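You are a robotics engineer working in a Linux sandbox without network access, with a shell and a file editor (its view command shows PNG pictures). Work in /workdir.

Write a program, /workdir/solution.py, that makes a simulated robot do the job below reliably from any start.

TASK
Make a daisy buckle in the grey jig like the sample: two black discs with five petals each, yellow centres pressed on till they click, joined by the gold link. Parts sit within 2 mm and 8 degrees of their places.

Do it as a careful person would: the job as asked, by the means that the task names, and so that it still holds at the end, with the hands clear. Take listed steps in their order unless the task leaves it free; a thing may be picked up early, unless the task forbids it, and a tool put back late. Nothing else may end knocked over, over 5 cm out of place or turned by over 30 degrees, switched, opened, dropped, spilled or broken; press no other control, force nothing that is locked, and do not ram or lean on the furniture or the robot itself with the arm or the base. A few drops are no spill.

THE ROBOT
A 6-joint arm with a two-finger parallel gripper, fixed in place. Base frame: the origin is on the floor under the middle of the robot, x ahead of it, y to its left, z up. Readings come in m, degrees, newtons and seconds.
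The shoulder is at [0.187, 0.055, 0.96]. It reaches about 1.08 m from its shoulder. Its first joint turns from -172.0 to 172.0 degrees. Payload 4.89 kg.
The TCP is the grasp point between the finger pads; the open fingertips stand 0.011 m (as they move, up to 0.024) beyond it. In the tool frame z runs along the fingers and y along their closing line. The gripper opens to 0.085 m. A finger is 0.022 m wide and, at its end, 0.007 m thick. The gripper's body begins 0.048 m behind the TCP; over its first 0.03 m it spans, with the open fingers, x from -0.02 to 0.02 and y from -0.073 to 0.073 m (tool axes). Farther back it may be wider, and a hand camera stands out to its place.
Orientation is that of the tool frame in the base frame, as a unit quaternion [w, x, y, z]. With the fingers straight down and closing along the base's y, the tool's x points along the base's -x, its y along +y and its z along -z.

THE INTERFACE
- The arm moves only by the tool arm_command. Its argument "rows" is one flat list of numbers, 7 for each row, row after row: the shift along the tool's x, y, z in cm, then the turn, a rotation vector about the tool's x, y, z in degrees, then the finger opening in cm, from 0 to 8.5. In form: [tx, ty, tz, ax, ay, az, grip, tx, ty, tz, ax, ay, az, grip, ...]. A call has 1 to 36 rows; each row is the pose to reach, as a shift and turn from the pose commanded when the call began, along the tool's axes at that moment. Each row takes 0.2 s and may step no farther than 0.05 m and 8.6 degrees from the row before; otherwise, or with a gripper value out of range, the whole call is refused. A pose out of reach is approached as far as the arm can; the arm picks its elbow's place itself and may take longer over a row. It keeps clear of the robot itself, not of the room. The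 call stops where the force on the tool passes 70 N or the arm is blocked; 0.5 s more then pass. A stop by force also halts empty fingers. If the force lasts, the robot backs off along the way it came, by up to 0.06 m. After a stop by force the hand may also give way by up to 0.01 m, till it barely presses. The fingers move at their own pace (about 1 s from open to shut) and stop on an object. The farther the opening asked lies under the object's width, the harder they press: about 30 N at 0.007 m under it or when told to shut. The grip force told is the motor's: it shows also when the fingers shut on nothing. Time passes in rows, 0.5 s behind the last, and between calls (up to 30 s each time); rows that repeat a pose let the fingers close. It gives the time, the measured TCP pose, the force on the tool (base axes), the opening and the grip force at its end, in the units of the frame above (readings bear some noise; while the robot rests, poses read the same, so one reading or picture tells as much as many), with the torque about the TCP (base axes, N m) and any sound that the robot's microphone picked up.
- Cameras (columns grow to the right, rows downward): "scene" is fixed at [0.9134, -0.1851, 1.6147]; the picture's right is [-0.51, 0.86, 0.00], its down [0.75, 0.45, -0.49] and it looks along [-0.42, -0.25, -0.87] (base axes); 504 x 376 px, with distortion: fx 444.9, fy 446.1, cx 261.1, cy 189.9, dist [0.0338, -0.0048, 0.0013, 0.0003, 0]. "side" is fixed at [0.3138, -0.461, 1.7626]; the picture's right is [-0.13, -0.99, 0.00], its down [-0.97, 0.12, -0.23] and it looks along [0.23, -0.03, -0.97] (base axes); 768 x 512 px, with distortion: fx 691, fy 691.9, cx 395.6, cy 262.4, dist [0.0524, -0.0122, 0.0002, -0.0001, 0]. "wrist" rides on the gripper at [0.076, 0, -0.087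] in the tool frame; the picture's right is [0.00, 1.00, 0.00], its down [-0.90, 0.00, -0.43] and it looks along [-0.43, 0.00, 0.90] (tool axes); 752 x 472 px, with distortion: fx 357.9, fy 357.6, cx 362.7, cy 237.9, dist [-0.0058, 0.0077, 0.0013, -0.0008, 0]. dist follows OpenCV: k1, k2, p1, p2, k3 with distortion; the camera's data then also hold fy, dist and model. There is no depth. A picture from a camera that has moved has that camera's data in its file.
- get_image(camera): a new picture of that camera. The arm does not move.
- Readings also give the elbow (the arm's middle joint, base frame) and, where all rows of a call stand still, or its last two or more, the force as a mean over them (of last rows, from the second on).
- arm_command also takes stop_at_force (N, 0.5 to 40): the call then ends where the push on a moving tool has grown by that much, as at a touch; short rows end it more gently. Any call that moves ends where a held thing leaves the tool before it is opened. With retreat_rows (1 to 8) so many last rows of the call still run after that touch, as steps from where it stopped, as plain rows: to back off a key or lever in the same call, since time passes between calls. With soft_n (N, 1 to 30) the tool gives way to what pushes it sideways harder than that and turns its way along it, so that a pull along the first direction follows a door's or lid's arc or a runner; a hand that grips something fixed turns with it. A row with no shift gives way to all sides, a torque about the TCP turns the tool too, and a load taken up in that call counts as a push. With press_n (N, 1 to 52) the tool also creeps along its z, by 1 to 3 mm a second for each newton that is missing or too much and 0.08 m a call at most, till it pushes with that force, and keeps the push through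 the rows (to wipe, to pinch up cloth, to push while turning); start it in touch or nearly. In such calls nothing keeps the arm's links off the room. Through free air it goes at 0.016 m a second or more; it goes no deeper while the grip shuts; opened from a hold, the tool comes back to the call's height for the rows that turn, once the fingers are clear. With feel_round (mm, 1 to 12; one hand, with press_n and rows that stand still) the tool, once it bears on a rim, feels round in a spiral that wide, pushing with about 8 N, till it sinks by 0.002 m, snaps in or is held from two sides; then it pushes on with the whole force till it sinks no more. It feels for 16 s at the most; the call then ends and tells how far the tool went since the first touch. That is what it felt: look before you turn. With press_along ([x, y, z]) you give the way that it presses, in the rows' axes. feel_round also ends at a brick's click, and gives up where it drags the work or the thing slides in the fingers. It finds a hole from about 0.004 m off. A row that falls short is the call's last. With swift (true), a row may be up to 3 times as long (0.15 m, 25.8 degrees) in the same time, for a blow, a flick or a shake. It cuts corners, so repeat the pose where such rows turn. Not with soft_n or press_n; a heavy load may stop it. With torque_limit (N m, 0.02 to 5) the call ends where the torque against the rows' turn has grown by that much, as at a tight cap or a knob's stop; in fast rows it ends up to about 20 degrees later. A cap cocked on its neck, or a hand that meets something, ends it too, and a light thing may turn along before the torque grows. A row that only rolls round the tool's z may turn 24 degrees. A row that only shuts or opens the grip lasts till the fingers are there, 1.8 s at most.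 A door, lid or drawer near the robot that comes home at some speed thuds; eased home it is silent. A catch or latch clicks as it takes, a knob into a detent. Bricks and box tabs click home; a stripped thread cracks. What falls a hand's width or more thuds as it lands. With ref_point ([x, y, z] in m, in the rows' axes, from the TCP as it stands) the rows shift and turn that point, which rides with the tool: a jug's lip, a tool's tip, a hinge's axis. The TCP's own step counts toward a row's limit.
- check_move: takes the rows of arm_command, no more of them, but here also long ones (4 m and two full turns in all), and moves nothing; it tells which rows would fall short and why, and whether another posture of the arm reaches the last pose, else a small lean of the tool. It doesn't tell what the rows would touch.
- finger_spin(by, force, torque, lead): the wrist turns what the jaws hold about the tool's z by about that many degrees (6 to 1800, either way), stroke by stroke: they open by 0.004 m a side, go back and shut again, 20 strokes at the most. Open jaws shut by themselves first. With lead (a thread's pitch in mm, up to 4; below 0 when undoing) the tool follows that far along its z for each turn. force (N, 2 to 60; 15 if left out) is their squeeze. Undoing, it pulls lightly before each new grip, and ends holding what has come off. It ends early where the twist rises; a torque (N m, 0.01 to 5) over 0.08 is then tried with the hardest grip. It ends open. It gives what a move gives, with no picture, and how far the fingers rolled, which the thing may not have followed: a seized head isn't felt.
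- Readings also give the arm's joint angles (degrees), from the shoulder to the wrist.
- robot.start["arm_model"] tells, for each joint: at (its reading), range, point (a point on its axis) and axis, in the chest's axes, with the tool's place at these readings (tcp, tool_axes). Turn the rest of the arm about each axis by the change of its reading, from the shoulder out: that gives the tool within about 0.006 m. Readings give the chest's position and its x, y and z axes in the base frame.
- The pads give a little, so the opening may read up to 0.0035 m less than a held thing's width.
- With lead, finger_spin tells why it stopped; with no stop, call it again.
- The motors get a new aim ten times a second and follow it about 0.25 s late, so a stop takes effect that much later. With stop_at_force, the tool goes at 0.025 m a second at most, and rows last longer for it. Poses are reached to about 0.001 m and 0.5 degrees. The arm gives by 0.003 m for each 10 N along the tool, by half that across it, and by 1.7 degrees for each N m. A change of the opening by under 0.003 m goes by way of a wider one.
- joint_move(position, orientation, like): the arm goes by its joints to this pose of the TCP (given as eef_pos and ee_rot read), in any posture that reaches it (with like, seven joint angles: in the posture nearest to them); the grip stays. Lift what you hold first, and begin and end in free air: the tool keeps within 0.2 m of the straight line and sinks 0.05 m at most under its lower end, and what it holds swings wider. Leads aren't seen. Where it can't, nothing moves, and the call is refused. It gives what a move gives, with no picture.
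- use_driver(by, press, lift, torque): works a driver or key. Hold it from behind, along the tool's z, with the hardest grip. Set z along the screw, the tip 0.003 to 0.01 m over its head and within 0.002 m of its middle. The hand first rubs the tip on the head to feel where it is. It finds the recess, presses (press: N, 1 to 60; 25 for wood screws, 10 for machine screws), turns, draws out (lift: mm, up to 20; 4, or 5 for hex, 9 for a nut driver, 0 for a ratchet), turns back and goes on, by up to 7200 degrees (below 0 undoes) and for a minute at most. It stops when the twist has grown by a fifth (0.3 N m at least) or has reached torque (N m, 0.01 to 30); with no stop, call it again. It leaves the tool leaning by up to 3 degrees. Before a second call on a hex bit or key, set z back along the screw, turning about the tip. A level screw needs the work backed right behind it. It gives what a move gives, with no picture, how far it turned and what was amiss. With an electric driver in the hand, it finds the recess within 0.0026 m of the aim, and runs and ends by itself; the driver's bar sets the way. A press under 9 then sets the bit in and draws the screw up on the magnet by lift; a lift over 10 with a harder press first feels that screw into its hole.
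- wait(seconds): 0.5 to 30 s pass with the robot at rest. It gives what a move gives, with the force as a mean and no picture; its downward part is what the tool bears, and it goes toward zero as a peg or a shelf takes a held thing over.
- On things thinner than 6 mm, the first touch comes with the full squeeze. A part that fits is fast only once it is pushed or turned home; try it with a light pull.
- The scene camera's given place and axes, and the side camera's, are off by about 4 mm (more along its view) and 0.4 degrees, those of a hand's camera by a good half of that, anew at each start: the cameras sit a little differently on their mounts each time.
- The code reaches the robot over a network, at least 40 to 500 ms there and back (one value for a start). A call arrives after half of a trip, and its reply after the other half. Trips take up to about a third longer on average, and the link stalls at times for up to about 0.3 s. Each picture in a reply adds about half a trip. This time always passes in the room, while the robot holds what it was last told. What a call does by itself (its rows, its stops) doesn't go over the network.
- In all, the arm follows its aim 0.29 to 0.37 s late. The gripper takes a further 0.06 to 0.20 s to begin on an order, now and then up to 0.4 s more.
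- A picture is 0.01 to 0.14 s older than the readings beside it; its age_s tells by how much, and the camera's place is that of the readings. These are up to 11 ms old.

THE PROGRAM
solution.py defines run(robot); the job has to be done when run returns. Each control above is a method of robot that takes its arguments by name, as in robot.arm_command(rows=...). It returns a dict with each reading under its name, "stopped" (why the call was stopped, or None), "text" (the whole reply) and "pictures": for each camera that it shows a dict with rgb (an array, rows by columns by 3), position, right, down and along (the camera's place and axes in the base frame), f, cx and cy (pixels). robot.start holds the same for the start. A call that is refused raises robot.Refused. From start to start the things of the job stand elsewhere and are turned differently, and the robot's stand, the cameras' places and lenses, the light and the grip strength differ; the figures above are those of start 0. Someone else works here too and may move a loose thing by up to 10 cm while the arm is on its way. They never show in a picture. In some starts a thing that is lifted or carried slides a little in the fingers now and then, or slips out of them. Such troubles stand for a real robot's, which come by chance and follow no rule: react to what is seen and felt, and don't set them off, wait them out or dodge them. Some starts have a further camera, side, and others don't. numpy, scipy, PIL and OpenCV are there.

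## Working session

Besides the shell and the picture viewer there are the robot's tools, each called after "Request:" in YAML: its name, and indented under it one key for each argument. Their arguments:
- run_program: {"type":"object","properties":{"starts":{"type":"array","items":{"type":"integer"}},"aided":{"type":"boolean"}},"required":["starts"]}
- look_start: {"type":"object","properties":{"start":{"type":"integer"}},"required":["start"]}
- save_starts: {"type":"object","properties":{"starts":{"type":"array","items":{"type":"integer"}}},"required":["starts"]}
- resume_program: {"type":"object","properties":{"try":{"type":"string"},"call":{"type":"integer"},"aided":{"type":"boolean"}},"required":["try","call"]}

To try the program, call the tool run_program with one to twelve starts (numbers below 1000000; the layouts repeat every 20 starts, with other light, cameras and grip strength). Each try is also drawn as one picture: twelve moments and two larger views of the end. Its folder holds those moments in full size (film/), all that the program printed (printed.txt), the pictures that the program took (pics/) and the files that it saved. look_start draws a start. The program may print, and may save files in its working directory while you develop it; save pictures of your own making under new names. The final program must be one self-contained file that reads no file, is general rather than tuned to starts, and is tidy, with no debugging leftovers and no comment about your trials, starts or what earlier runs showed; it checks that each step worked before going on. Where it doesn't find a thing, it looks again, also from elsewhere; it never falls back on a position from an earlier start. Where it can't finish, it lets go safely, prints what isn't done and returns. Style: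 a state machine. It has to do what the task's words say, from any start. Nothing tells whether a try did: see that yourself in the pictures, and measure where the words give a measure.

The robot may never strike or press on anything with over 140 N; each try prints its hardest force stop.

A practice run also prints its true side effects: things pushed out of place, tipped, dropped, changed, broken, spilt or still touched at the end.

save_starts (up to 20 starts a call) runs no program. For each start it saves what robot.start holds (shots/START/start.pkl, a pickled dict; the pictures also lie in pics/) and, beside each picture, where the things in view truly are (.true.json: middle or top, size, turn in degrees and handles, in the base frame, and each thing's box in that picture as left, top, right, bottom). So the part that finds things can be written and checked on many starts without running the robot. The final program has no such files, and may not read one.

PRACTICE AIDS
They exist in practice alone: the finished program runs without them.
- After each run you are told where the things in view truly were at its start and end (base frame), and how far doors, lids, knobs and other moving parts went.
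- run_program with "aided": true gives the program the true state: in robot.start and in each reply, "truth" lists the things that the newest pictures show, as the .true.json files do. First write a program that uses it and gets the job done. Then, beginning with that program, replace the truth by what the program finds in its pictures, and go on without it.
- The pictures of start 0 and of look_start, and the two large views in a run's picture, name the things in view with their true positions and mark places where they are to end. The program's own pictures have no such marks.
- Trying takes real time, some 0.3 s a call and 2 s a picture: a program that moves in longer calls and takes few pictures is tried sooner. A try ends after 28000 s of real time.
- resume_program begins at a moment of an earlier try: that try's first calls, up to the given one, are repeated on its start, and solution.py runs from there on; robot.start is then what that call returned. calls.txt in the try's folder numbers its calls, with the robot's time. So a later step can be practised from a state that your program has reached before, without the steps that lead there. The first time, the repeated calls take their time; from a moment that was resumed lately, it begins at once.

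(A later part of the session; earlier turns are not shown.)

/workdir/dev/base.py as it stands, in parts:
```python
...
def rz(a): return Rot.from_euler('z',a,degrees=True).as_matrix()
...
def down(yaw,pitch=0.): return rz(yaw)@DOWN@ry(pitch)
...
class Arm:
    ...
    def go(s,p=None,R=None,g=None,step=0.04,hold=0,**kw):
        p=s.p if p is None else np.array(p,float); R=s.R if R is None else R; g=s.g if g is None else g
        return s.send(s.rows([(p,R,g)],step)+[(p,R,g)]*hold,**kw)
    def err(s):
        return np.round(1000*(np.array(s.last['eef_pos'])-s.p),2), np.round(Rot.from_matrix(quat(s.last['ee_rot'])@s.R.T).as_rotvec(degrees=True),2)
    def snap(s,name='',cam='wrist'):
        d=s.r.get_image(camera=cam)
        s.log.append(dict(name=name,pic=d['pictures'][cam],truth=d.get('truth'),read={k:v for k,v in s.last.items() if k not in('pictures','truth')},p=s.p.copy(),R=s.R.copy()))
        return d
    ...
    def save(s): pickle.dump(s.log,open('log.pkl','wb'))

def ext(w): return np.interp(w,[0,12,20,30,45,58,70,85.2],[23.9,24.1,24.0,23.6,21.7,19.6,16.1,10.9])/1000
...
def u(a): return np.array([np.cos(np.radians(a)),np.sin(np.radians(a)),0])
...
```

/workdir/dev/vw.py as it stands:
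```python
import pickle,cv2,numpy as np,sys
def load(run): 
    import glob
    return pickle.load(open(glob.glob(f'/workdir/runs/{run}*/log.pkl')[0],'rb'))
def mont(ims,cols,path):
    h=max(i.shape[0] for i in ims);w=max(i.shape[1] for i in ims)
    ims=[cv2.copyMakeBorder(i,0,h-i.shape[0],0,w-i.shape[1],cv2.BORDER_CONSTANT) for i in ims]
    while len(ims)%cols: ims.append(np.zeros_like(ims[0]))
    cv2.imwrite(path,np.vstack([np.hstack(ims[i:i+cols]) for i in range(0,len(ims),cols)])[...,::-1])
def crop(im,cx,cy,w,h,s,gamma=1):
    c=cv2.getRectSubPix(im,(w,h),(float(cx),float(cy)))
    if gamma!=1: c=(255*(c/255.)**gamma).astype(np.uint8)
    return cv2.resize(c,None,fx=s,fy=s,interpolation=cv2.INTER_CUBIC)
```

```bash
cd /workdir/dev; python3 -c "
from base import *; import glob
np.set_printoptions(suppress=True,linewidth=200,precision=1)
for f in sorted(glob.glob('../runs/010*/rec.pkl')):
    rec=pickle.load(open(f,'rb')); print(f)
    Q=rz(-30)
    for m in range(6):
        print(m,*[(Q@(rec[i][3]-rec[i-1][3])*1000) for i in range(len(rec)) if rec[i][0]=='m%d'%m],[round(rec[i][4]-rec[i-1][4],1) for i in range(len(rec)) if rec[i][0]=='m%d'%m])
    print(rec[1][5][-300:]); print(rec[3][5][-200:])
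    print(*[(r[3]-r[1])*1000 for r in rec if r[0]=='a'])
"
```

```text
../runs/010_start0/rec.pkl
0 [-0.3  0.7 -1. ] [ 0.3 -0.2 -1.1] [ 0.   0.1 -1.6] [ 0.2 -0.  -1.1] [ 0.9  0.1 -1.3] [ 0.1  0.2 -1.5] [ 0.   0.2 -0.9] [1.2, 1.2, 1.2, 1.2, 1.2, 1.3, 1.2]
1 [-0.3  0.2 -4. ] [-0.   0.1 -4.1] [ 0.1 -0.2 -3.9] [ 0.3  0.1 -3.8] [ 0.2 -0.1 -4.1] [-0.2  0.2 -4.2] [ 0.2  0.1 -4.1] [1.3, 1.2, 1.3, 1.2, 1.3, 1.2, 1.3]
2 [0.  0.1 0. ] [-0.   0.1  1. ] [ 0.   0.  -0.1] [ 0.   0.  -0.1] [-0.1 -0.   0. ] [0.  0.  0.5] [ 0.1 -0.   0. ] [1.6, 1.5, 1.7, 1.6, 1.6, 1.6, 1.5]
3 []
4 []
5 []
-0.02]
gripper_width: 0.0206
gripper_force: 0.1
joint angles: [-51.2, 30.1, 0.0, 80.9, 110.9, 90.1, -53.9]
elbow: [0.2011, -0.1642, 1.3276]
joints allow a turn about the tool's z of: [230.0, -120.0]
chest position: [0.0001, 0.0, 0.9602]
chest axes: [[1.0, 0.0, 0.0], [0.0, 1.0, 0.0], [0.0, 0.0, 1.0]]
e: 0.1
joint angles: [-50.3, 31.6, 0.0, 78.3, 109.7, 90.1, -50.8]
elbow: [0.2091, -0.1667, 1.3225]
chest position: [0.0001, 0.0, 0.9602]
chest axes: [[1.0, 0.0, 0.0], [0.0, 1.0, 0.0], [0.0, 0.0, 1.0]]
[-1.2  1.5  2.5] [ 0.8 -0.   0.5] [-0.6  0.6 -0. ] [-0.9  0.1 -0.2] [ 1.   0.2 -1.3] [ 0.   0.2 -0.3] [-0.2 -0.6  0.2] [-0.8 -0.6  0.6] [-0.5 -0.7  0.9] [ 0.5 -0.4  1.1] [-0.2  0.6 -1.1] [-0.7  1.3  0.7] [-1.1  0.2  0.1] [-0.6 -0.7  0.2] [ 1.3 -0.5  0.1] [ 0.5 -0.6  0.1] [-0.6 -0.  -0.7] [-1.8  1.   0. ] [-0.4  0.6  0. ] [ 0.7 -1.4 -0.7] [ 0.1  0.2 -0.6]
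../runs/010_start4/rec.pkl
0 []
1 []
2 []
3 [-0.1 -0.  -4.4] [-0.1  0.  -4.4] [ 0.4 -0.3 -4.3] [ 0.   0.1 -4.2] [-0.1 -0.2 -3.6] [ 0.   0.  -3.4] [-0.  -0.2 -3.3] [0.9, 1.0, 0.9, 1.0, 0.9, 1.0, 1.0]
4 [ 0.3  0.1 -3.6] [-0.2 -0.1 -4.1] [ 0.9 -0.1 -3.5] [-0.9  0.2 -4.5] [-0.2  0.1 -4.2] [-0.1 -1.1 -4.4] [-0.  -0.1 -3.9] [1.0, 1.0, 1.0, 1.0, 1.0, 1.0, 1.0]
5 [-0.1  0.2  0.8] [-0.1  0.   0. ] [-0.1  0.   0. ] [ 0.1 -0.  -0.1] [-0.1 -1.  -0.2] [0. 0. 0.] [0.  0.  0.1] [2.6, 2.6, 2.6, 2.5, 2.6, 2.5, 2.5]
 0.0]
gripper_width: 0.0198
gripper_force: 0.1
joint angles: [-15.4, 12.2, 0.0, 106.6, 118.6, 89.9, -18.2]
elbow: [0.1497, -0.0169, 1.3739]
joints allow a turn about the tool's z of: [190.0, -150.0]
chest position: [0.0002, 0.0, 0.9601]
chest axes: [[1.0, 0.0, 0.0], [0.0, 1.0, 0.0], [0.0, 0.0, 1.0]]
-11.1]
elbow: [0.1308, -0.0115, 1.3812]
joints allow a turn about the tool's z of: [180.0, -160.0]
chest position: [0.0002, 0.0, 0.9601]
chest axes: [[1.0, 0.0, 0.0], [0.0, 1.0, 0.0], [0.0, 0.0, 1.0]]
[-0.5 -2.8  0.4] [-0.3 -2.8  0.3] [ 0.2 -2.8  0.5] [-0.6 -3.3  1.4] [-1.2 -3.   2.5] [-0.5 -3.6  2.1] [-1.9 -3.7 -0.1] [-2.3 -4.8 -0.6] [-1.2 -4.6 -0.6] [-1.1 -5.  -1. ] [-1.1 -5.5 -0.8] [-1.1 -5.3 -1.2] [-2.6 -5.1 -0.1] [-2.6 -4.2  0.7] [-2.4 -3.2 -0.1] [-2.9 -4.   0.2] [-2.3 -3.6  0.5] [-1.9 -4.3  0.8] [-1.6 -4.   0. ] [-1.6 -3.5  0.3] [-2.7 -3.4 -0.1]
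```

```bash
cd /workdir; cat >> dev/base.py <<'E'
def jm(a,p,R,say=False):
    q=Rot.from_matrix(R).as_quat(); p=np.array(p,float); t=a.last['time']
    a.last=a.r.joint_move(position=p.tolist(),orientation=[float(q[3]),*map(float,q[:3])],like=a.last['joint angles']); a.p,a.R=p,R
    if say or a.last['stopped']: print('jm',*a.err(),a.last['stopped'],round(a.last['time']-t,1))
def heard(a): return [l for l in a.last['text'].split('\n') if l.split(':')[0] not in ('time','eef_pos','ee_rot','force','mean force','mean torque','ft_torque','gripper_width','gripper_force','joint angles','elbow',"joints allow a turn about the tool's z of",'chest position','chest axes')]
def stouch(a,d,f=2.5,step=0.001):
    a.go(a.p-[0,0,d],step=step,stop_at_force=f,soft_n=10)
    return a.last['eef_pos'][2]
E
cat > dev/e7.py <<'E'
def run(robot):
    a=Arm(robot); print(robot.start['pictures']['wrist']['f'])
    a.last['joint angles']
    J=np.array([0.63561,-0.45973,0]); jy=90.06
    def disc(D,dy,side):
        z=0.754+ext(58)
        jm(a,D+Z*0.85,down(dy),1); a.go(g=6.8); jm(a,D+Z*(z+0.012),down(dy),1); a.snap('disc pre')
        jm(a,D+Z*z,down(dy),1); a.go(g=5.0)
        a.go(a.p+Z*0.03,soft_n=10)
        P=J+0.043*u(jy)*side; R=down(jy-180 if side>0 else jy)
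        jm(a,P+Z*(z+0.03),R,1); jm(a,P+Z*(z+0.0125),R,1); a.snap('disc over')
        print('disc h',stouch(a,0.008)-z,heard(a)); a.go(g=6.6); a.go(a.p+Z*0.03,soft_n=10); a.snap('disc done')
        return P
    P=disc(np.array([0.53443,-0.5820,0]),-15.74,1)
    f=robot.start['pictures']['wrist']['f']
    if f==357.9:
        Q=np.array([0.5542,-0.378,0]); qy=40.25; z=0.7535+ext(12); off=0.006
        jm(a,Q+off*u(qy)+Z*0.81,down(qy),1); a.go(g=2.2); jm(a,Q+off*u(qy)+Z*z,down(qy),1)
        a.go(g=0.6); print(a.last['gripper_width'],a.last['gripper_force'])
        a.go(a.p+Z*0.035,soft_n=10); a.snap('pet held')
        ry_=jy-72; S=P+(0.0171+off)*u(ry_); R=down(ry_); jm(a,S+Z*a.p[2],R)
        for d in [(0,0),(0,.5),(0,1),(0,1.5),(0,-.5),(0,-1),(0,-1.5),(.5,0),(1,0),(1.5,0),(-.5,0),(-1,0),(-1.5,0),(0,0)]:
            T=S+(d[0]*u(ry_)+d[1]*u(ry_+90))/1000
            jm(a,T+Z*(z+0.0178),R); h=stouch(a,0.006)-z; e=np.array(a.last['eef_pos'])-S
            print(d,'h',round(h*1000,1),'at',round(e@u(ry_)*1000,1),round(e@u(ry_+90)*1000,1))
            if d==(0,0): a.snap('pet %s'%(d,))
        a.go(g=1.6); a.go(a.p+Z*0.02,soft_n=10); a.snap('pet done')
    else:
        C=np.array([0.628,-0.348,0]); z=0.7565+ext(13)
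        jm(a,C+Z*0.81,down(-30)); a.go(g=2.2); jm(a,C+Z*z,down(-30)); a.snap('c pre'); a.go(g=0.7); print(a.last['gripper_width'],a.last['gripper_force'],a.last['eef_pos'],z)
        a.go(a.p+Z*0.035,soft_n=10); a.snap('c held'); jm(a,P+Z*a.p[2],down(-30)); jm(a,P+Z*(z+0.024),a.R); a.snap('c over')
        print(stouch(a,0.012,3)-z); a.snap('c touch')
        for i in range(14):
            a.go(a.p-Z*0.001,hold=1,soft_n=10); print(round(a.last['eef_pos'][2]-z,4),a.last['force'],a.last['gripper_width'],heard(a))
            if a.last['force'][2]>30: break
        a.snap('c pressed')
        a.go(g=2.0); a.go(a.p+Z*0.02,soft_n=10); a.snap('c done')
        disc(np.array([0.636,-0.6145,0]),-90,-1)
        L=np.array([0.47753,-0.48172,0]); ly=128.28-180; z=0.752+ext(13)
        jm(a,L+Z*0.81,down(ly)); a.go(g=2.2); jm(a,L+Z*z,down(ly)); a.snap('l pre'); a.go(g=0.7); print(a.last['gripper_width'],a.last['gripper_force'],a.last['eef_pos'],z)
        a.go(a.p+Z*0.04,soft_n=10); jm(a,J+Z*a.p[2],down(jy-180)); jm(a,J+Z*(z+0.024),a.R); a.snap('l over')
        print(stouch(a,0.016,3)-z,heard(a)); a.snap('l touch')
        for i in range(6):
            a.go(a.p-Z*0.001,hold=1,soft_n=10); print(round(a.last['eef_pos'][2]-z,4),a.last['force'],a.last['gripper_width'],heard(a))
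        a.go(g=2.0); a.go(a.p+Z*0.03,soft_n=10); a.snap('l done')
    a.save()
E
cat dev/base.py dev/e7.py > solution.py
```

```text
(no output)
```

Request:
run_program:
  starts: [0,20]
  aided: true

```text
start 0: the program ran to its end; ended at 87 s after 54 calls; force stops 0; side effects: none; picture: runs/011_start0/film.png
truly, at the start (base frame, m): black buckle disc middle [0.539, -0.584, 0.757], turned -16.0 degrees; white petal middle [0.517, -0.172, 0.761], turned 140.0 degrees; white petal middle [0.498, -0.246, 0.761], turned 128.0 degrees; white petal middle [0.505, -0.294, 0.761], turned 32.0 degrees; white petal middle [0.48, -0.4, 0.755], turned -38.0 degrees; white petal middle [0.549, -0.144, 0.761], turned 14.0 degrees; black buckle disc middle [0.636, -0.62, 0.757], turned -90.0 degrees; white petal middle [0.555, -0.192, 0.761], turned 10.0 degrees; white petal middle [0.585, -0.268, 0.761], turned 90.0 degrees; white petal middle [0.554, -0.378, 0.755], turned 41.0 degrees; white petal middle [0.695, -0.182, 0.755], turned 151.0 degrees; white petal middle [0.694, -0.229, 0.755], turned 90.0 degrees; gold link middle [0.477, -0.482, 0.754], turned 128.0 degrees; yellow daisy centre middle [0.707, -0.264, 0.756], turned 98.0 degrees; yellow daisy centre middle [0.628, -0.348, 0.756], turned -2.0 degrees; petal tile middle [0.559, -0.216, 0.753], turned -81.0 degrees
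truly, at the end (base frame, m): black buckle disc middle [0.524, -0.668, 0.757], turned -4.0 degrees; white petal middle [0.517, -0.172, 0.761], turned 140.0 degrees; white petal middle [0.498, -0.246, 0.761], turned 128.0 degrees; white petal middle [0.505, -0.294, 0.761], turned 32.0 degrees; white petal middle [0.48, -0.4, 0.755], turned -38.0 degrees; white petal middle [0.549, -0.144, 0.761], turned 14.0 degrees; black buckle disc middle [0.636, -0.62, 0.757], turned -90.0 degrees; white petal middle [0.555, -0.192, 0.761], turned 10.0 degrees; white petal middle [0.585, -0.268, 0.761], turned 90.0 degrees; white petal middle [0.653, -0.412, 0.763], turned 18.0 degrees; white petal middle [0.695, -0.182, 0.755], turned 151.0 degrees; white petal middle [0.694, -0.229, 0.755], turned 90.0 degrees; gold link middle [0.477, -0.482, 0.754], turned 128.0 degrees; yellow daisy centre middle [0.707, -0.264, 0.756], turned 98.0 degrees; yellow daisy centre middle [0.628, -0.348, 0.756], turned -2.0 degrees; bead jar lid middle [0.75, -0.352, 0.816], turned 82.0 degrees
truly, parts that move: dial turns from 0 (shut) to 355 (open) degrees: 0 at the start, 0 to 0 on the way, 0 at the end
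357.9
jm [ 0.07 -0.1  -0.8 ] [ 0.16  0.32 -0.13] None 2.1
jm [-0.03 -0.2   0.6 ] [ 0.03  0.23 -0.13] None 1.3
jm [ 0.07  0.1  -0.3 ] [ 0.03  0.23 -0.13] None 1.9
jm [-0.06 -0.17 -0.2 ] [0.  0.  0.1] None 3.0
jm [ 0.34 -0.27 -0.4 ] [0.16 0.   0.1 ] None 1.3
STOP stopped in row 8: the force on the tool changed by as much as was aske
disc h 0.008300000000000085 ["stopped in row 8: the force on the tool changed by as much as was asked; the commanded pose now lies on the row's line, as far along as the tool got"]
jm [ 0.12 -0.28  0.5 ] [-0.22 -0.08 -0.01] None 4.4
jm [ 0.42 -0.48  0.2 ] [-0.22 -0.08 -0.01] None 1.3
0.012 17.7
(0, 0) h 12.3 at -0.0 0.1
(0, 0.5) h 12.0 at 0.1 1.1
(0, 1) h 11.9 at 0.1 0.9
(0, 1.5) h 11.6 at 0.1 1.7
(0, -0.5) h 11.7 at -0.1 -0.6
(0, -1) h 11.7 at 0.2 -0.6
(0, -1.5) h 11.9 at 0.4 -1.6
(0.5, 0) h 11.9 at 0.6 0.2
(1, 0) h 11.9 at 0.7 -0.0
(1.5, 0) h 11.8 at 1.6 0.2
(-0.5, 0) h 12.0 at -0.4 -0.3
(-1, 0) h 11.9 at -1.4 0.5
(-1.5, 0) h 11.8 at -1.1 0.1
(0, 0) h 11.4 at -0.0 -0.2

start 20: the program ran to its end; ended at 71 s after 54 calls; force stops 0; side effects: none; picture: runs/011_start20/film.png
truly, at the start (base frame, m): black buckle disc middle [0.539, -0.584, 0.757], turned -16.0 degrees; white petal middle [0.517, -0.172, 0.761], turned 140.0 degrees; white petal middle [0.498, -0.246, 0.761], turned 128.0 degrees; white petal middle [0.505, -0.294, 0.761], turned 32.0 degrees; white petal middle [0.48, -0.4, 0.755], turned -38.0 degrees; white petal middle [0.549, -0.144, 0.761], turned 14.0 degrees; black buckle disc middle [0.636, -0.62, 0.757], turned -90.0 degrees; white petal middle [0.555, -0.192, 0.761], turned 10.0 degrees; white petal middle [0.585, -0.268, 0.761], turned 90.0 degrees; white petal middle [0.554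, -0.378, 0.755], turned 41.0 degrees; white petal middle [0.695, -0.182, 0.755], turned 151.0 degrees; white petal middle [0.694, -0.229, 0.755], turned 90.0 degrees; gold link middle [0.477, -0.482, 0.754], turned 128.0 degrees; yellow daisy centre middle [0.707, -0.264, 0.756], turned 98.0 degrees; yellow daisy centre middle [0.628, -0.348, 0.756], turned -2.0 degrees; gift box lid middle [0.765, 0.025, 0.756], turned 76.0 degrees
truly, at the end (base frame, m): black buckle disc middle [0.488, -0.56, 0.757], turned -19.0 degrees; white petal middle [0.517, -0.172, 0.761], turned 140.0 degrees; white petal middle [0.498, -0.246, 0.761], turned 128.0 degrees; white petal middle [0.505, -0.294, 0.761], turned 32.0 degrees; white petal middle [0.48, -0.4, 0.755], turned -38.0 degrees; white petal middle [0.549, -0.144, 0.761], turned 14.0 degrees; black buckle disc middle [0.636, -0.62, 0.757], turned -90.0 degrees; white petal middle [0.555, -0.192, 0.761], turned 10.0 degrees; white petal middle [0.585, -0.268, 0.761], turned 90.0 degrees; white petal middle [0.651, -0.412, 0.763], turned 19.0 degrees; white petal middle [0.695, -0.182, 0.755], turned 151.0 degrees; white petal middle [0.694, -0.229, 0.755], turned 90.0 degrees; gold link middle [0.477, -0.482, 0.754], turned 128.0 degrees; yellow daisy centre middle [0.707, -0.264, 0.756], turned 98.0 degrees; yellow daisy centre middle [0.628, -0.348, 0.756], turned -2.0 degrees; bead jar lid middle [0.75, -0.352, 0.816], turned 82.0 degrees
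truly, parts that move: dial turns from 0 (shut) to 355 (open) degrees: 0 at the start, 0 to 0 on the way, 0 at the end
357.9
jm [-0.53 -1.2  -0.6 ] [0.13 0.1  0.23] None 1.9
jm [ 0.47 -0.4   0.1 ] [ 0.24  0.08 -0.13] None 1.1
jm [ 0.27  0.1  -0.4 ] [ 0.24  0.08 -0.13] None 1.2
jm [0.34 0.23 0.3 ] [ 0.24  0.08 -0.06] None 2.6
jm [ 0.64 -0.17 -0.2 ] [0.24 0.08 0.1 ] None 1.0
STOP stopped in row 7: the force on the tool changed by as much as was aske
disc h 0.008400000000000074 ["stopped in row 7: the force on the tool changed by as much as was asked; the commanded pose now lies on the row's line, as far along as the tool got"]
jm [ 0.02 -0.18  0.5 ] [-0.07 -0.15 -0.26] None 3.8
jm [ 0.42 -0.28  0.1 ] [-0.11 -0.04 -0.26] None 1.0
0.0123 27.4
(0, 0) h 12.1 at -0.0 0.1
(0, 0.5) h 12.2 at -0.1 0.4
(0, 1) h 11.2 at -0.2 1.0
(0, 1.5) h 11.6 at -0.3 1.5
(0, -0.5) h 12.3 at 0.3 -0.2
(0, -1) h 12.3 at 0.4 -1.4
(0, -1.5) h 11.9 at 0.4 -1.3
(0.5, 0) h 12.2 at -0.0 -0.2
(1, 0) h 11.3 at 1.3 0.1
(1.5, 0) h 12.0 at 1.0 0.2
(-0.5, 0) h 11.8 at -0.9 -0.5
(-1, 0) h 12.2 at -0.7 -0.3
(-1.5, 0) h 11.7 at -1.7 0.3
(0, 0) h 11.5 at -0.3 -0.6
```

```bash
cd /workdir/dev; python3 -c "
from vw import *
A=load('011_start0');B=load('011_start20'); print([e['name'] for e in A])
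for L in (A,B): print([(t['centre'],t['yaw']) for t in L[0]['truth'] if 'disc' in t['name']])
mont([e['pic']['rgb'] for e in (A[0],A[3],B[0],B[3])],2,'../v/a.png')
"; head -5 ../runs/011_start0/calls.txt
```

```text
['disc pre', 'disc over', 'disc done', 'pet held', 'pet (0, 0)', 'pet (0, 0)', 'pet done']
[([0.524, -0.668, 0.757], -4.0), ([0.636, -0.62, 0.757], -90.0)]
[([0.488, -0.56, 0.757], -19.0), ([0.636, -0.62, 0.757], -90.0)]
1 2.1 s joint_move
2 3.6 s arm_command
3 4.9 s joint_move
4 5.3 s get_image
5 6.8 s joint_move
```

View /workdir/v/a.png

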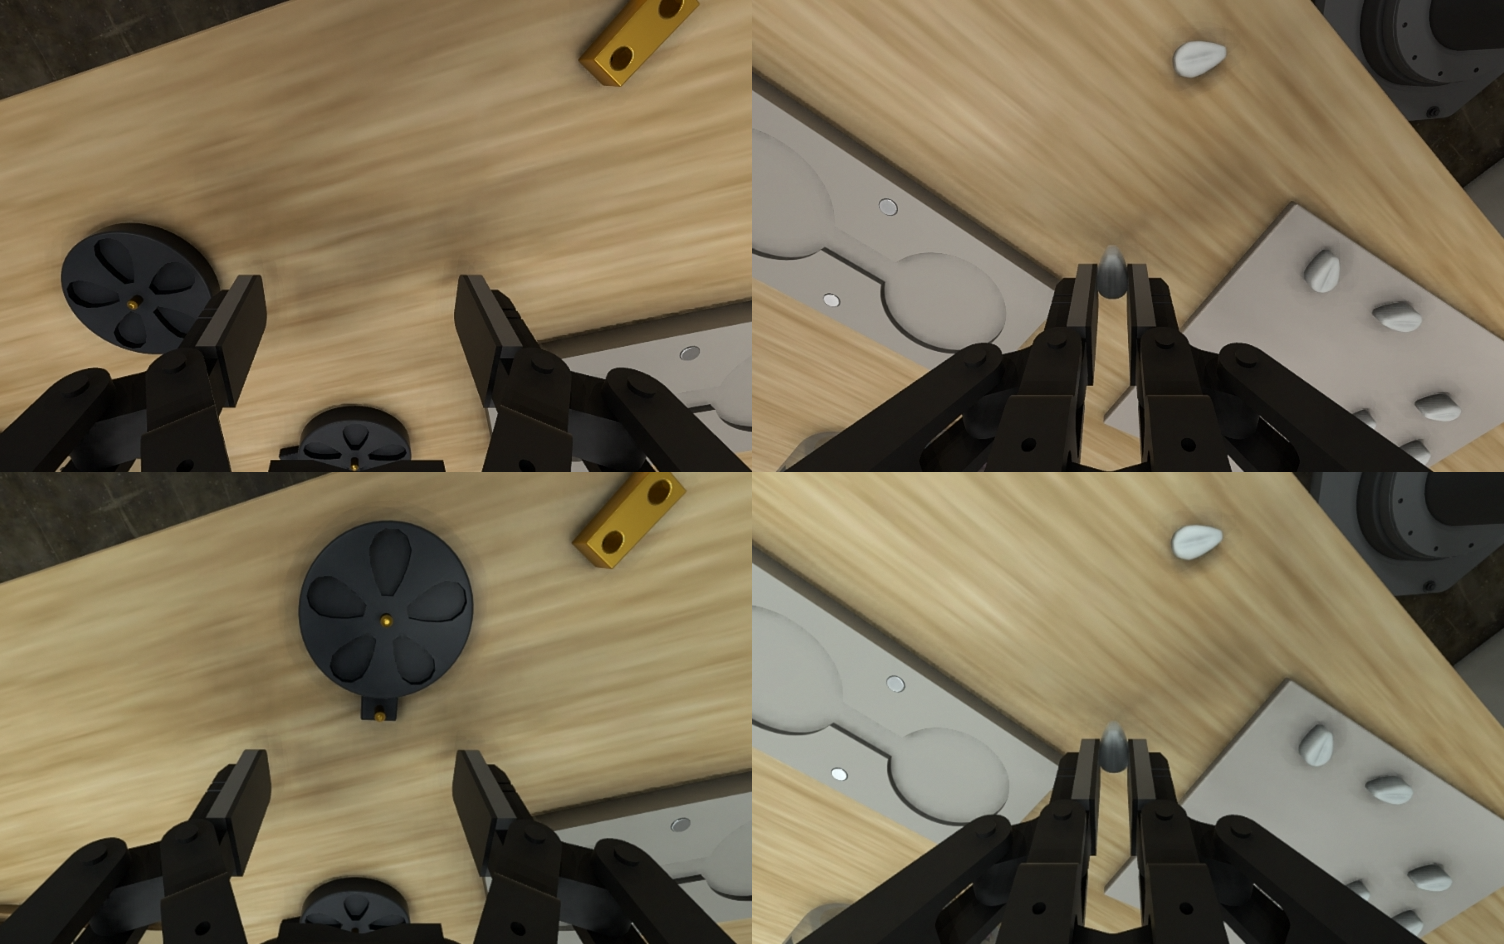

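```bash
cd /workdir; ls; ls dev runs; cat dev/base.py; cat dev/e7.py
```

```text
dev
pics
runs
shots
solution.py
start0
tr.py
v
dev:
ba.py
base.py
cam.py
e1.py
e2.py
e3.py
e4.py
e5.py
e6.py
e7.py
geo.py
kin.py
vw.py

runs:
002_start8
003_start0
004_start0
005_start13
006_start0
007_start0
008_start0
009_start0
009_start4
009_start6
010_start0
010_start4
011_start0
011_start20
import numpy as np, cv2, pickle, time
from scipy.spatial.transform import Rotation as Rot

def quat(q): return Rot.from_quat([q[1],q[2],q[3],q[0]]).as_matrix()
def rx(a): return Rot.from_euler('x',a,degrees=True).as_matrix()
def ry(a): return Rot.from_euler('y',a,degrees=True).as_matrix()
def rz(a): return Rot.from_euler('z',a,degrees=True).as_matrix()
DOWN=np.diag([-1.,1.,-1.])
def down(yaw,pitch=0.): return rz(yaw)@DOWN@ry(pitch)
CAMP=np.array([0.076,0,-0.087]); CAMA=np.array([-0.43,0,0.9029])

class Arm:
    def __init__(s,robot):
        s.r=robot; s.last=robot.start
        s.p=np.array(robot.start['eef_pos'],float); s.R=quat(robot.start['ee_rot']); s.g=8.5
        s.log=[]
    def rows(s,way,step=0.04,turn=8.0):
        out=[];p,R=s.p,s.R
        for q,Q,g in way:
            q=np.array(q,float)
            rv=Rot.from_matrix(R.T@Q).as_rotvec()
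            n=max(1,int(np.ceil(max(np.linalg.norm(q-p)/step,np.degrees(np.linalg.norm(rv))/turn)-1e-9)))
            for k in range(1,n+1):
                out.append((p+(q-p)*k/n,R@Rot.from_rotvec(rv*k/n).as_matrix(),g))
            p,R=q,Q
        return out
    def send(s,poses,**kw):
        while poses:
            ch,poses=poses[:36],poses[36:]
            fl=[]
            for p,R,g in ch:
                fl+=list(100*s.R.T@(p-s.p))+list(Rot.from_matrix(s.R.T@R).as_rotvec(degrees=True))+[g]
            s.last=s.r.arm_command(rows=[float(x) for x in fl],**kw)
            s.p,s.R,s.g=ch[-1]
            if s.last['stopped']:
                print('STOP',s.last['stopped'][:70])
                s.p=np.array(s.last['eef_pos']); s.R=quat(s.last['ee_rot'])
                break
        return s.last
    def go(s,p=None,R=None,g=None,step=0.04,hold=0,**kw):
        p=s.p if p is None else np.array(p,float); R=s.R if R is None else R; g=s.g if g is None else g
        return s.send(s.rows([(p,R,g)],step)+[(p,R,g)]*hold,**kw)
    def err(s):
        return np.round(1000*(np.array(s.last['eef_pos'])-s.p),2), np.round(Rot.from_matrix(quat(s.last['ee_rot'])@s.R.T).as_rotvec(degrees=True),2)
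    def snap(s,name='',cam='wrist'):
        d=s.r.get_image(camera=cam)
        s.log.append(dict(name=name,pic=d['pictures'][cam],truth=d.get('truth'),read={k:v for k,v in s.last.items() if k not in('pictures','truth')},p=s.p.copy(),R=s.R.copy()))
        return d
    def look(s,pt,yaw,pitch,dist,name=''):
        R=down(yaw,pitch); p=np.array(pt)-R@(CAMP+CAMA*dist)
        s.go(p,R,hold=1); d=s.snap(name); print(name,s.err(),s.last['joint angles'],s.last['time']); return d
    def save(s): pickle.dump(s.log,open('log.pkl','wb'))

def ext(w): return np.interp(w,[0,12,20,30,45,58,70,85.2],[23.9,24.1,24.0,23.6,21.7,19.6,16.1,10.9])/1000
def fine(a,p,R,tol=0.00035,n=8):
    p=np.array(p,float); a.go(p,R,step=0.01,hold=1)
    for k in range(n):
        e=np.array(a.last['eef_pos'])-p
        if np.hypot(*e[:2])<tol: break
        a.send([(p+[0.0015*(-1)**k,0.0004,0],R,a.g),(p-0.3*e,R,a.g)])
    print('fine',k,np.round(1000*(np.array(a.last['eef_pos'])-p),1))
def touch(a,d,f=3,step=0.001):
    p0=a.p.copy(); a.go(a.p-[0,0,d],step=step,stop_at_force=f)
    print('touch',a.last['eef_pos'],a.last['force'],a.last['gripper_width'],a.last['gripper_force'],[k for k in a.last if 'sound' in k or 'hear' in k])
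    return a.last['eef_pos'][2]
def u(a): return np.array([np.cos(np.radians(a)),np.sin(np.radians(a)),0])
Z=np.array([0,0,1.])
def jm(a,p,R,say=False):
    q=Rot.from_matrix(R).as_quat(); p=np.array(p,float); t=a.last['time']
    a.last=a.r.joint_move(position=p.tolist(),orientation=[float(q[3]),*map(float,q[:3])],like=a.last['joint angles']); a.p,a.R=p,R
    if say or a.last['stopped']: print('jm',*a.err(),a.last['stopped'],round(a.last['time']-t,1))
def heard(a): return [l for l in a.last['text'].split('\n') if l.split(':')[0] not in ('time','eef_pos','ee_rot','force','mean force','mean torque','ft_torque','gripper_width','gripper_force','joint angles','elbow',"joints allow a turn about the tool's z of",'chest position','chest axes')]
def stouch(a,d,f=2.5,step=0.001):
    a.go(a.p-[0,0,d],step=step,stop_at_force=f,soft_n=10)
    return a.last['eef_pos'][2]
def run(robot):
    a=Arm(robot); print(robot.start['pictures']['wrist']['f'])
    a.last['joint angles']
    J=np.array([0.63561,-0.45973,0]); jy=90.06
    def disc(D,dy,side):
        z=0.754+ext(58)
        jm(a,D+Z*0.85,down(dy),1); a.go(g=6.8); jm(a,D+Z*(z+0.012),down(dy),1); a.snap('disc pre')
        jm(a,D+Z*z,down(dy),1); a.go(g=5.0)
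        a.go(a.p+Z*0.03,soft_n=10)
        P=J+0.043*u(jy)*side; R=down(jy-180 if side>0 else jy)
        jm(a,P+Z*(z+0.03),R,1); jm(a,P+Z*(z+0.0125),R,1); a.snap('disc over')
        print('disc h',stouch(a,0.008)-z,heard(a)); a.go(g=6.6); a.go(a.p+Z*0.03,soft_n=10); a.snap('disc done')
        return P
    P=disc(np.array([0.53443,-0.5820,0]),-15.74,1)
    f=robot.start['pictures']['wrist']['f']
    if f==357.9:
        Q=np.array([0.5542,-0.378,0]); qy=40.25; z=0.7535+ext(12); off=0.006
        jm(a,Q+off*u(qy)+Z*0.81,down(qy),1); a.go(g=2.2); jm(a,Q+off*u(qy)+Z*z,down(qy),1)
        a.go(g=0.6); print(a.last['gripper_width'],a.last['gripper_force'])
        a.go(a.p+Z*0.035,soft_n=10); a.snap('pet held')
        ry_=jy-72; S=P+(0.0171+off)*u(ry_); R=down(ry_); jm(a,S+Z*a.p[2],R)
        for d in [(0,0),(0,.5),(0,1),(0,1.5),(0,-.5),(0,-1),(0,-1.5),(.5,0),(1,0),(1.5,0),(-.5,0),(-1,0),(-1.5,0),(0,0)]:
            T=S+(d[0]*u(ry_)+d[1]*u(ry_+90))/1000
            jm(a,T+Z*(z+0.0178),R); h=stouch(a,0.006)-z; e=np.array(a.last['eef_pos'])-S
            print(d,'h',round(h*1000,1),'at',round(e@u(ry_)*1000,1),round(e@u(ry_+90)*1000,1))
            if d==(0,0): a.snap('pet %s'%(d,))
        a.go(g=1.6); a.go(a.p+Z*0.02,soft_n=10); a.snap('pet done')
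    else:
        C=np.array([0.628,-0.348,0]); z=0.7565+ext(13)
        jm(a,C+Z*0.81,down(-30)); a.go(g=2.2); jm(a,C+Z*z,down(-30)); a.snap('c pre'); a.go(g=0.7); print(a.last['gripper_width'],a.last['gripper_force'],a.last['eef_pos'],z)
        a.go(a.p+Z*0.035,soft_n=10); a.snap('c held'); jm(a,P+Z*a.p[2],down(-30)); jm(a,P+Z*(z+0.024),a.R); a.snap('c over')
        print(stouch(a,0.012,3)-z); a.snap('c touch')
        for i in range(14):
            a.go(a.p-Z*0.001,hold=1,soft_n=10); print(round(a.last['eef_pos'][2]-z,4),a.last['force'],a.last['gripper_width'],heard(a))
            if a.last['force'][2]>30: break
        a.snap('c pressed')
        a.go(g=2.0); a.go(a.p+Z*0.02,soft_n=10); a.snap('c done')
        disc(np.array([0.636,-0.6145,0]),-90,-1)
        L=np.array([0.47753,-0.48172,0]); ly=128.28-180; z=0.752+ext(13)
        jm(a,L+Z*0.81,down(ly)); a.go(g=2.2); jm(a,L+Z*z,down(ly)); a.snap('l pre'); a.go(g=0.7); print(a.last['gripper_width'],a.last['gripper_force'],a.last['eef_pos'],z)
        a.go(a.p+Z*0.04,soft_n=10); jm(a,J+Z*a.p[2],down(jy-180)); jm(a,J+Z*(z+0.024),a.R); a.snap('l over')
        print(stouch(a,0.016,3)-z,heard(a)); a.snap('l touch')
        for i in range(6):
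            a.go(a.p-Z*0.001,hold=1,soft_n=10); print(round(a.last['eef_pos'][2]-z,4),a.last['force'],a.last['gripper_width'],heard(a))
        a.go(g=2.0); a.go(a.p+Z*0.03,soft_n=10); a.snap('l done')
    a.save()
```

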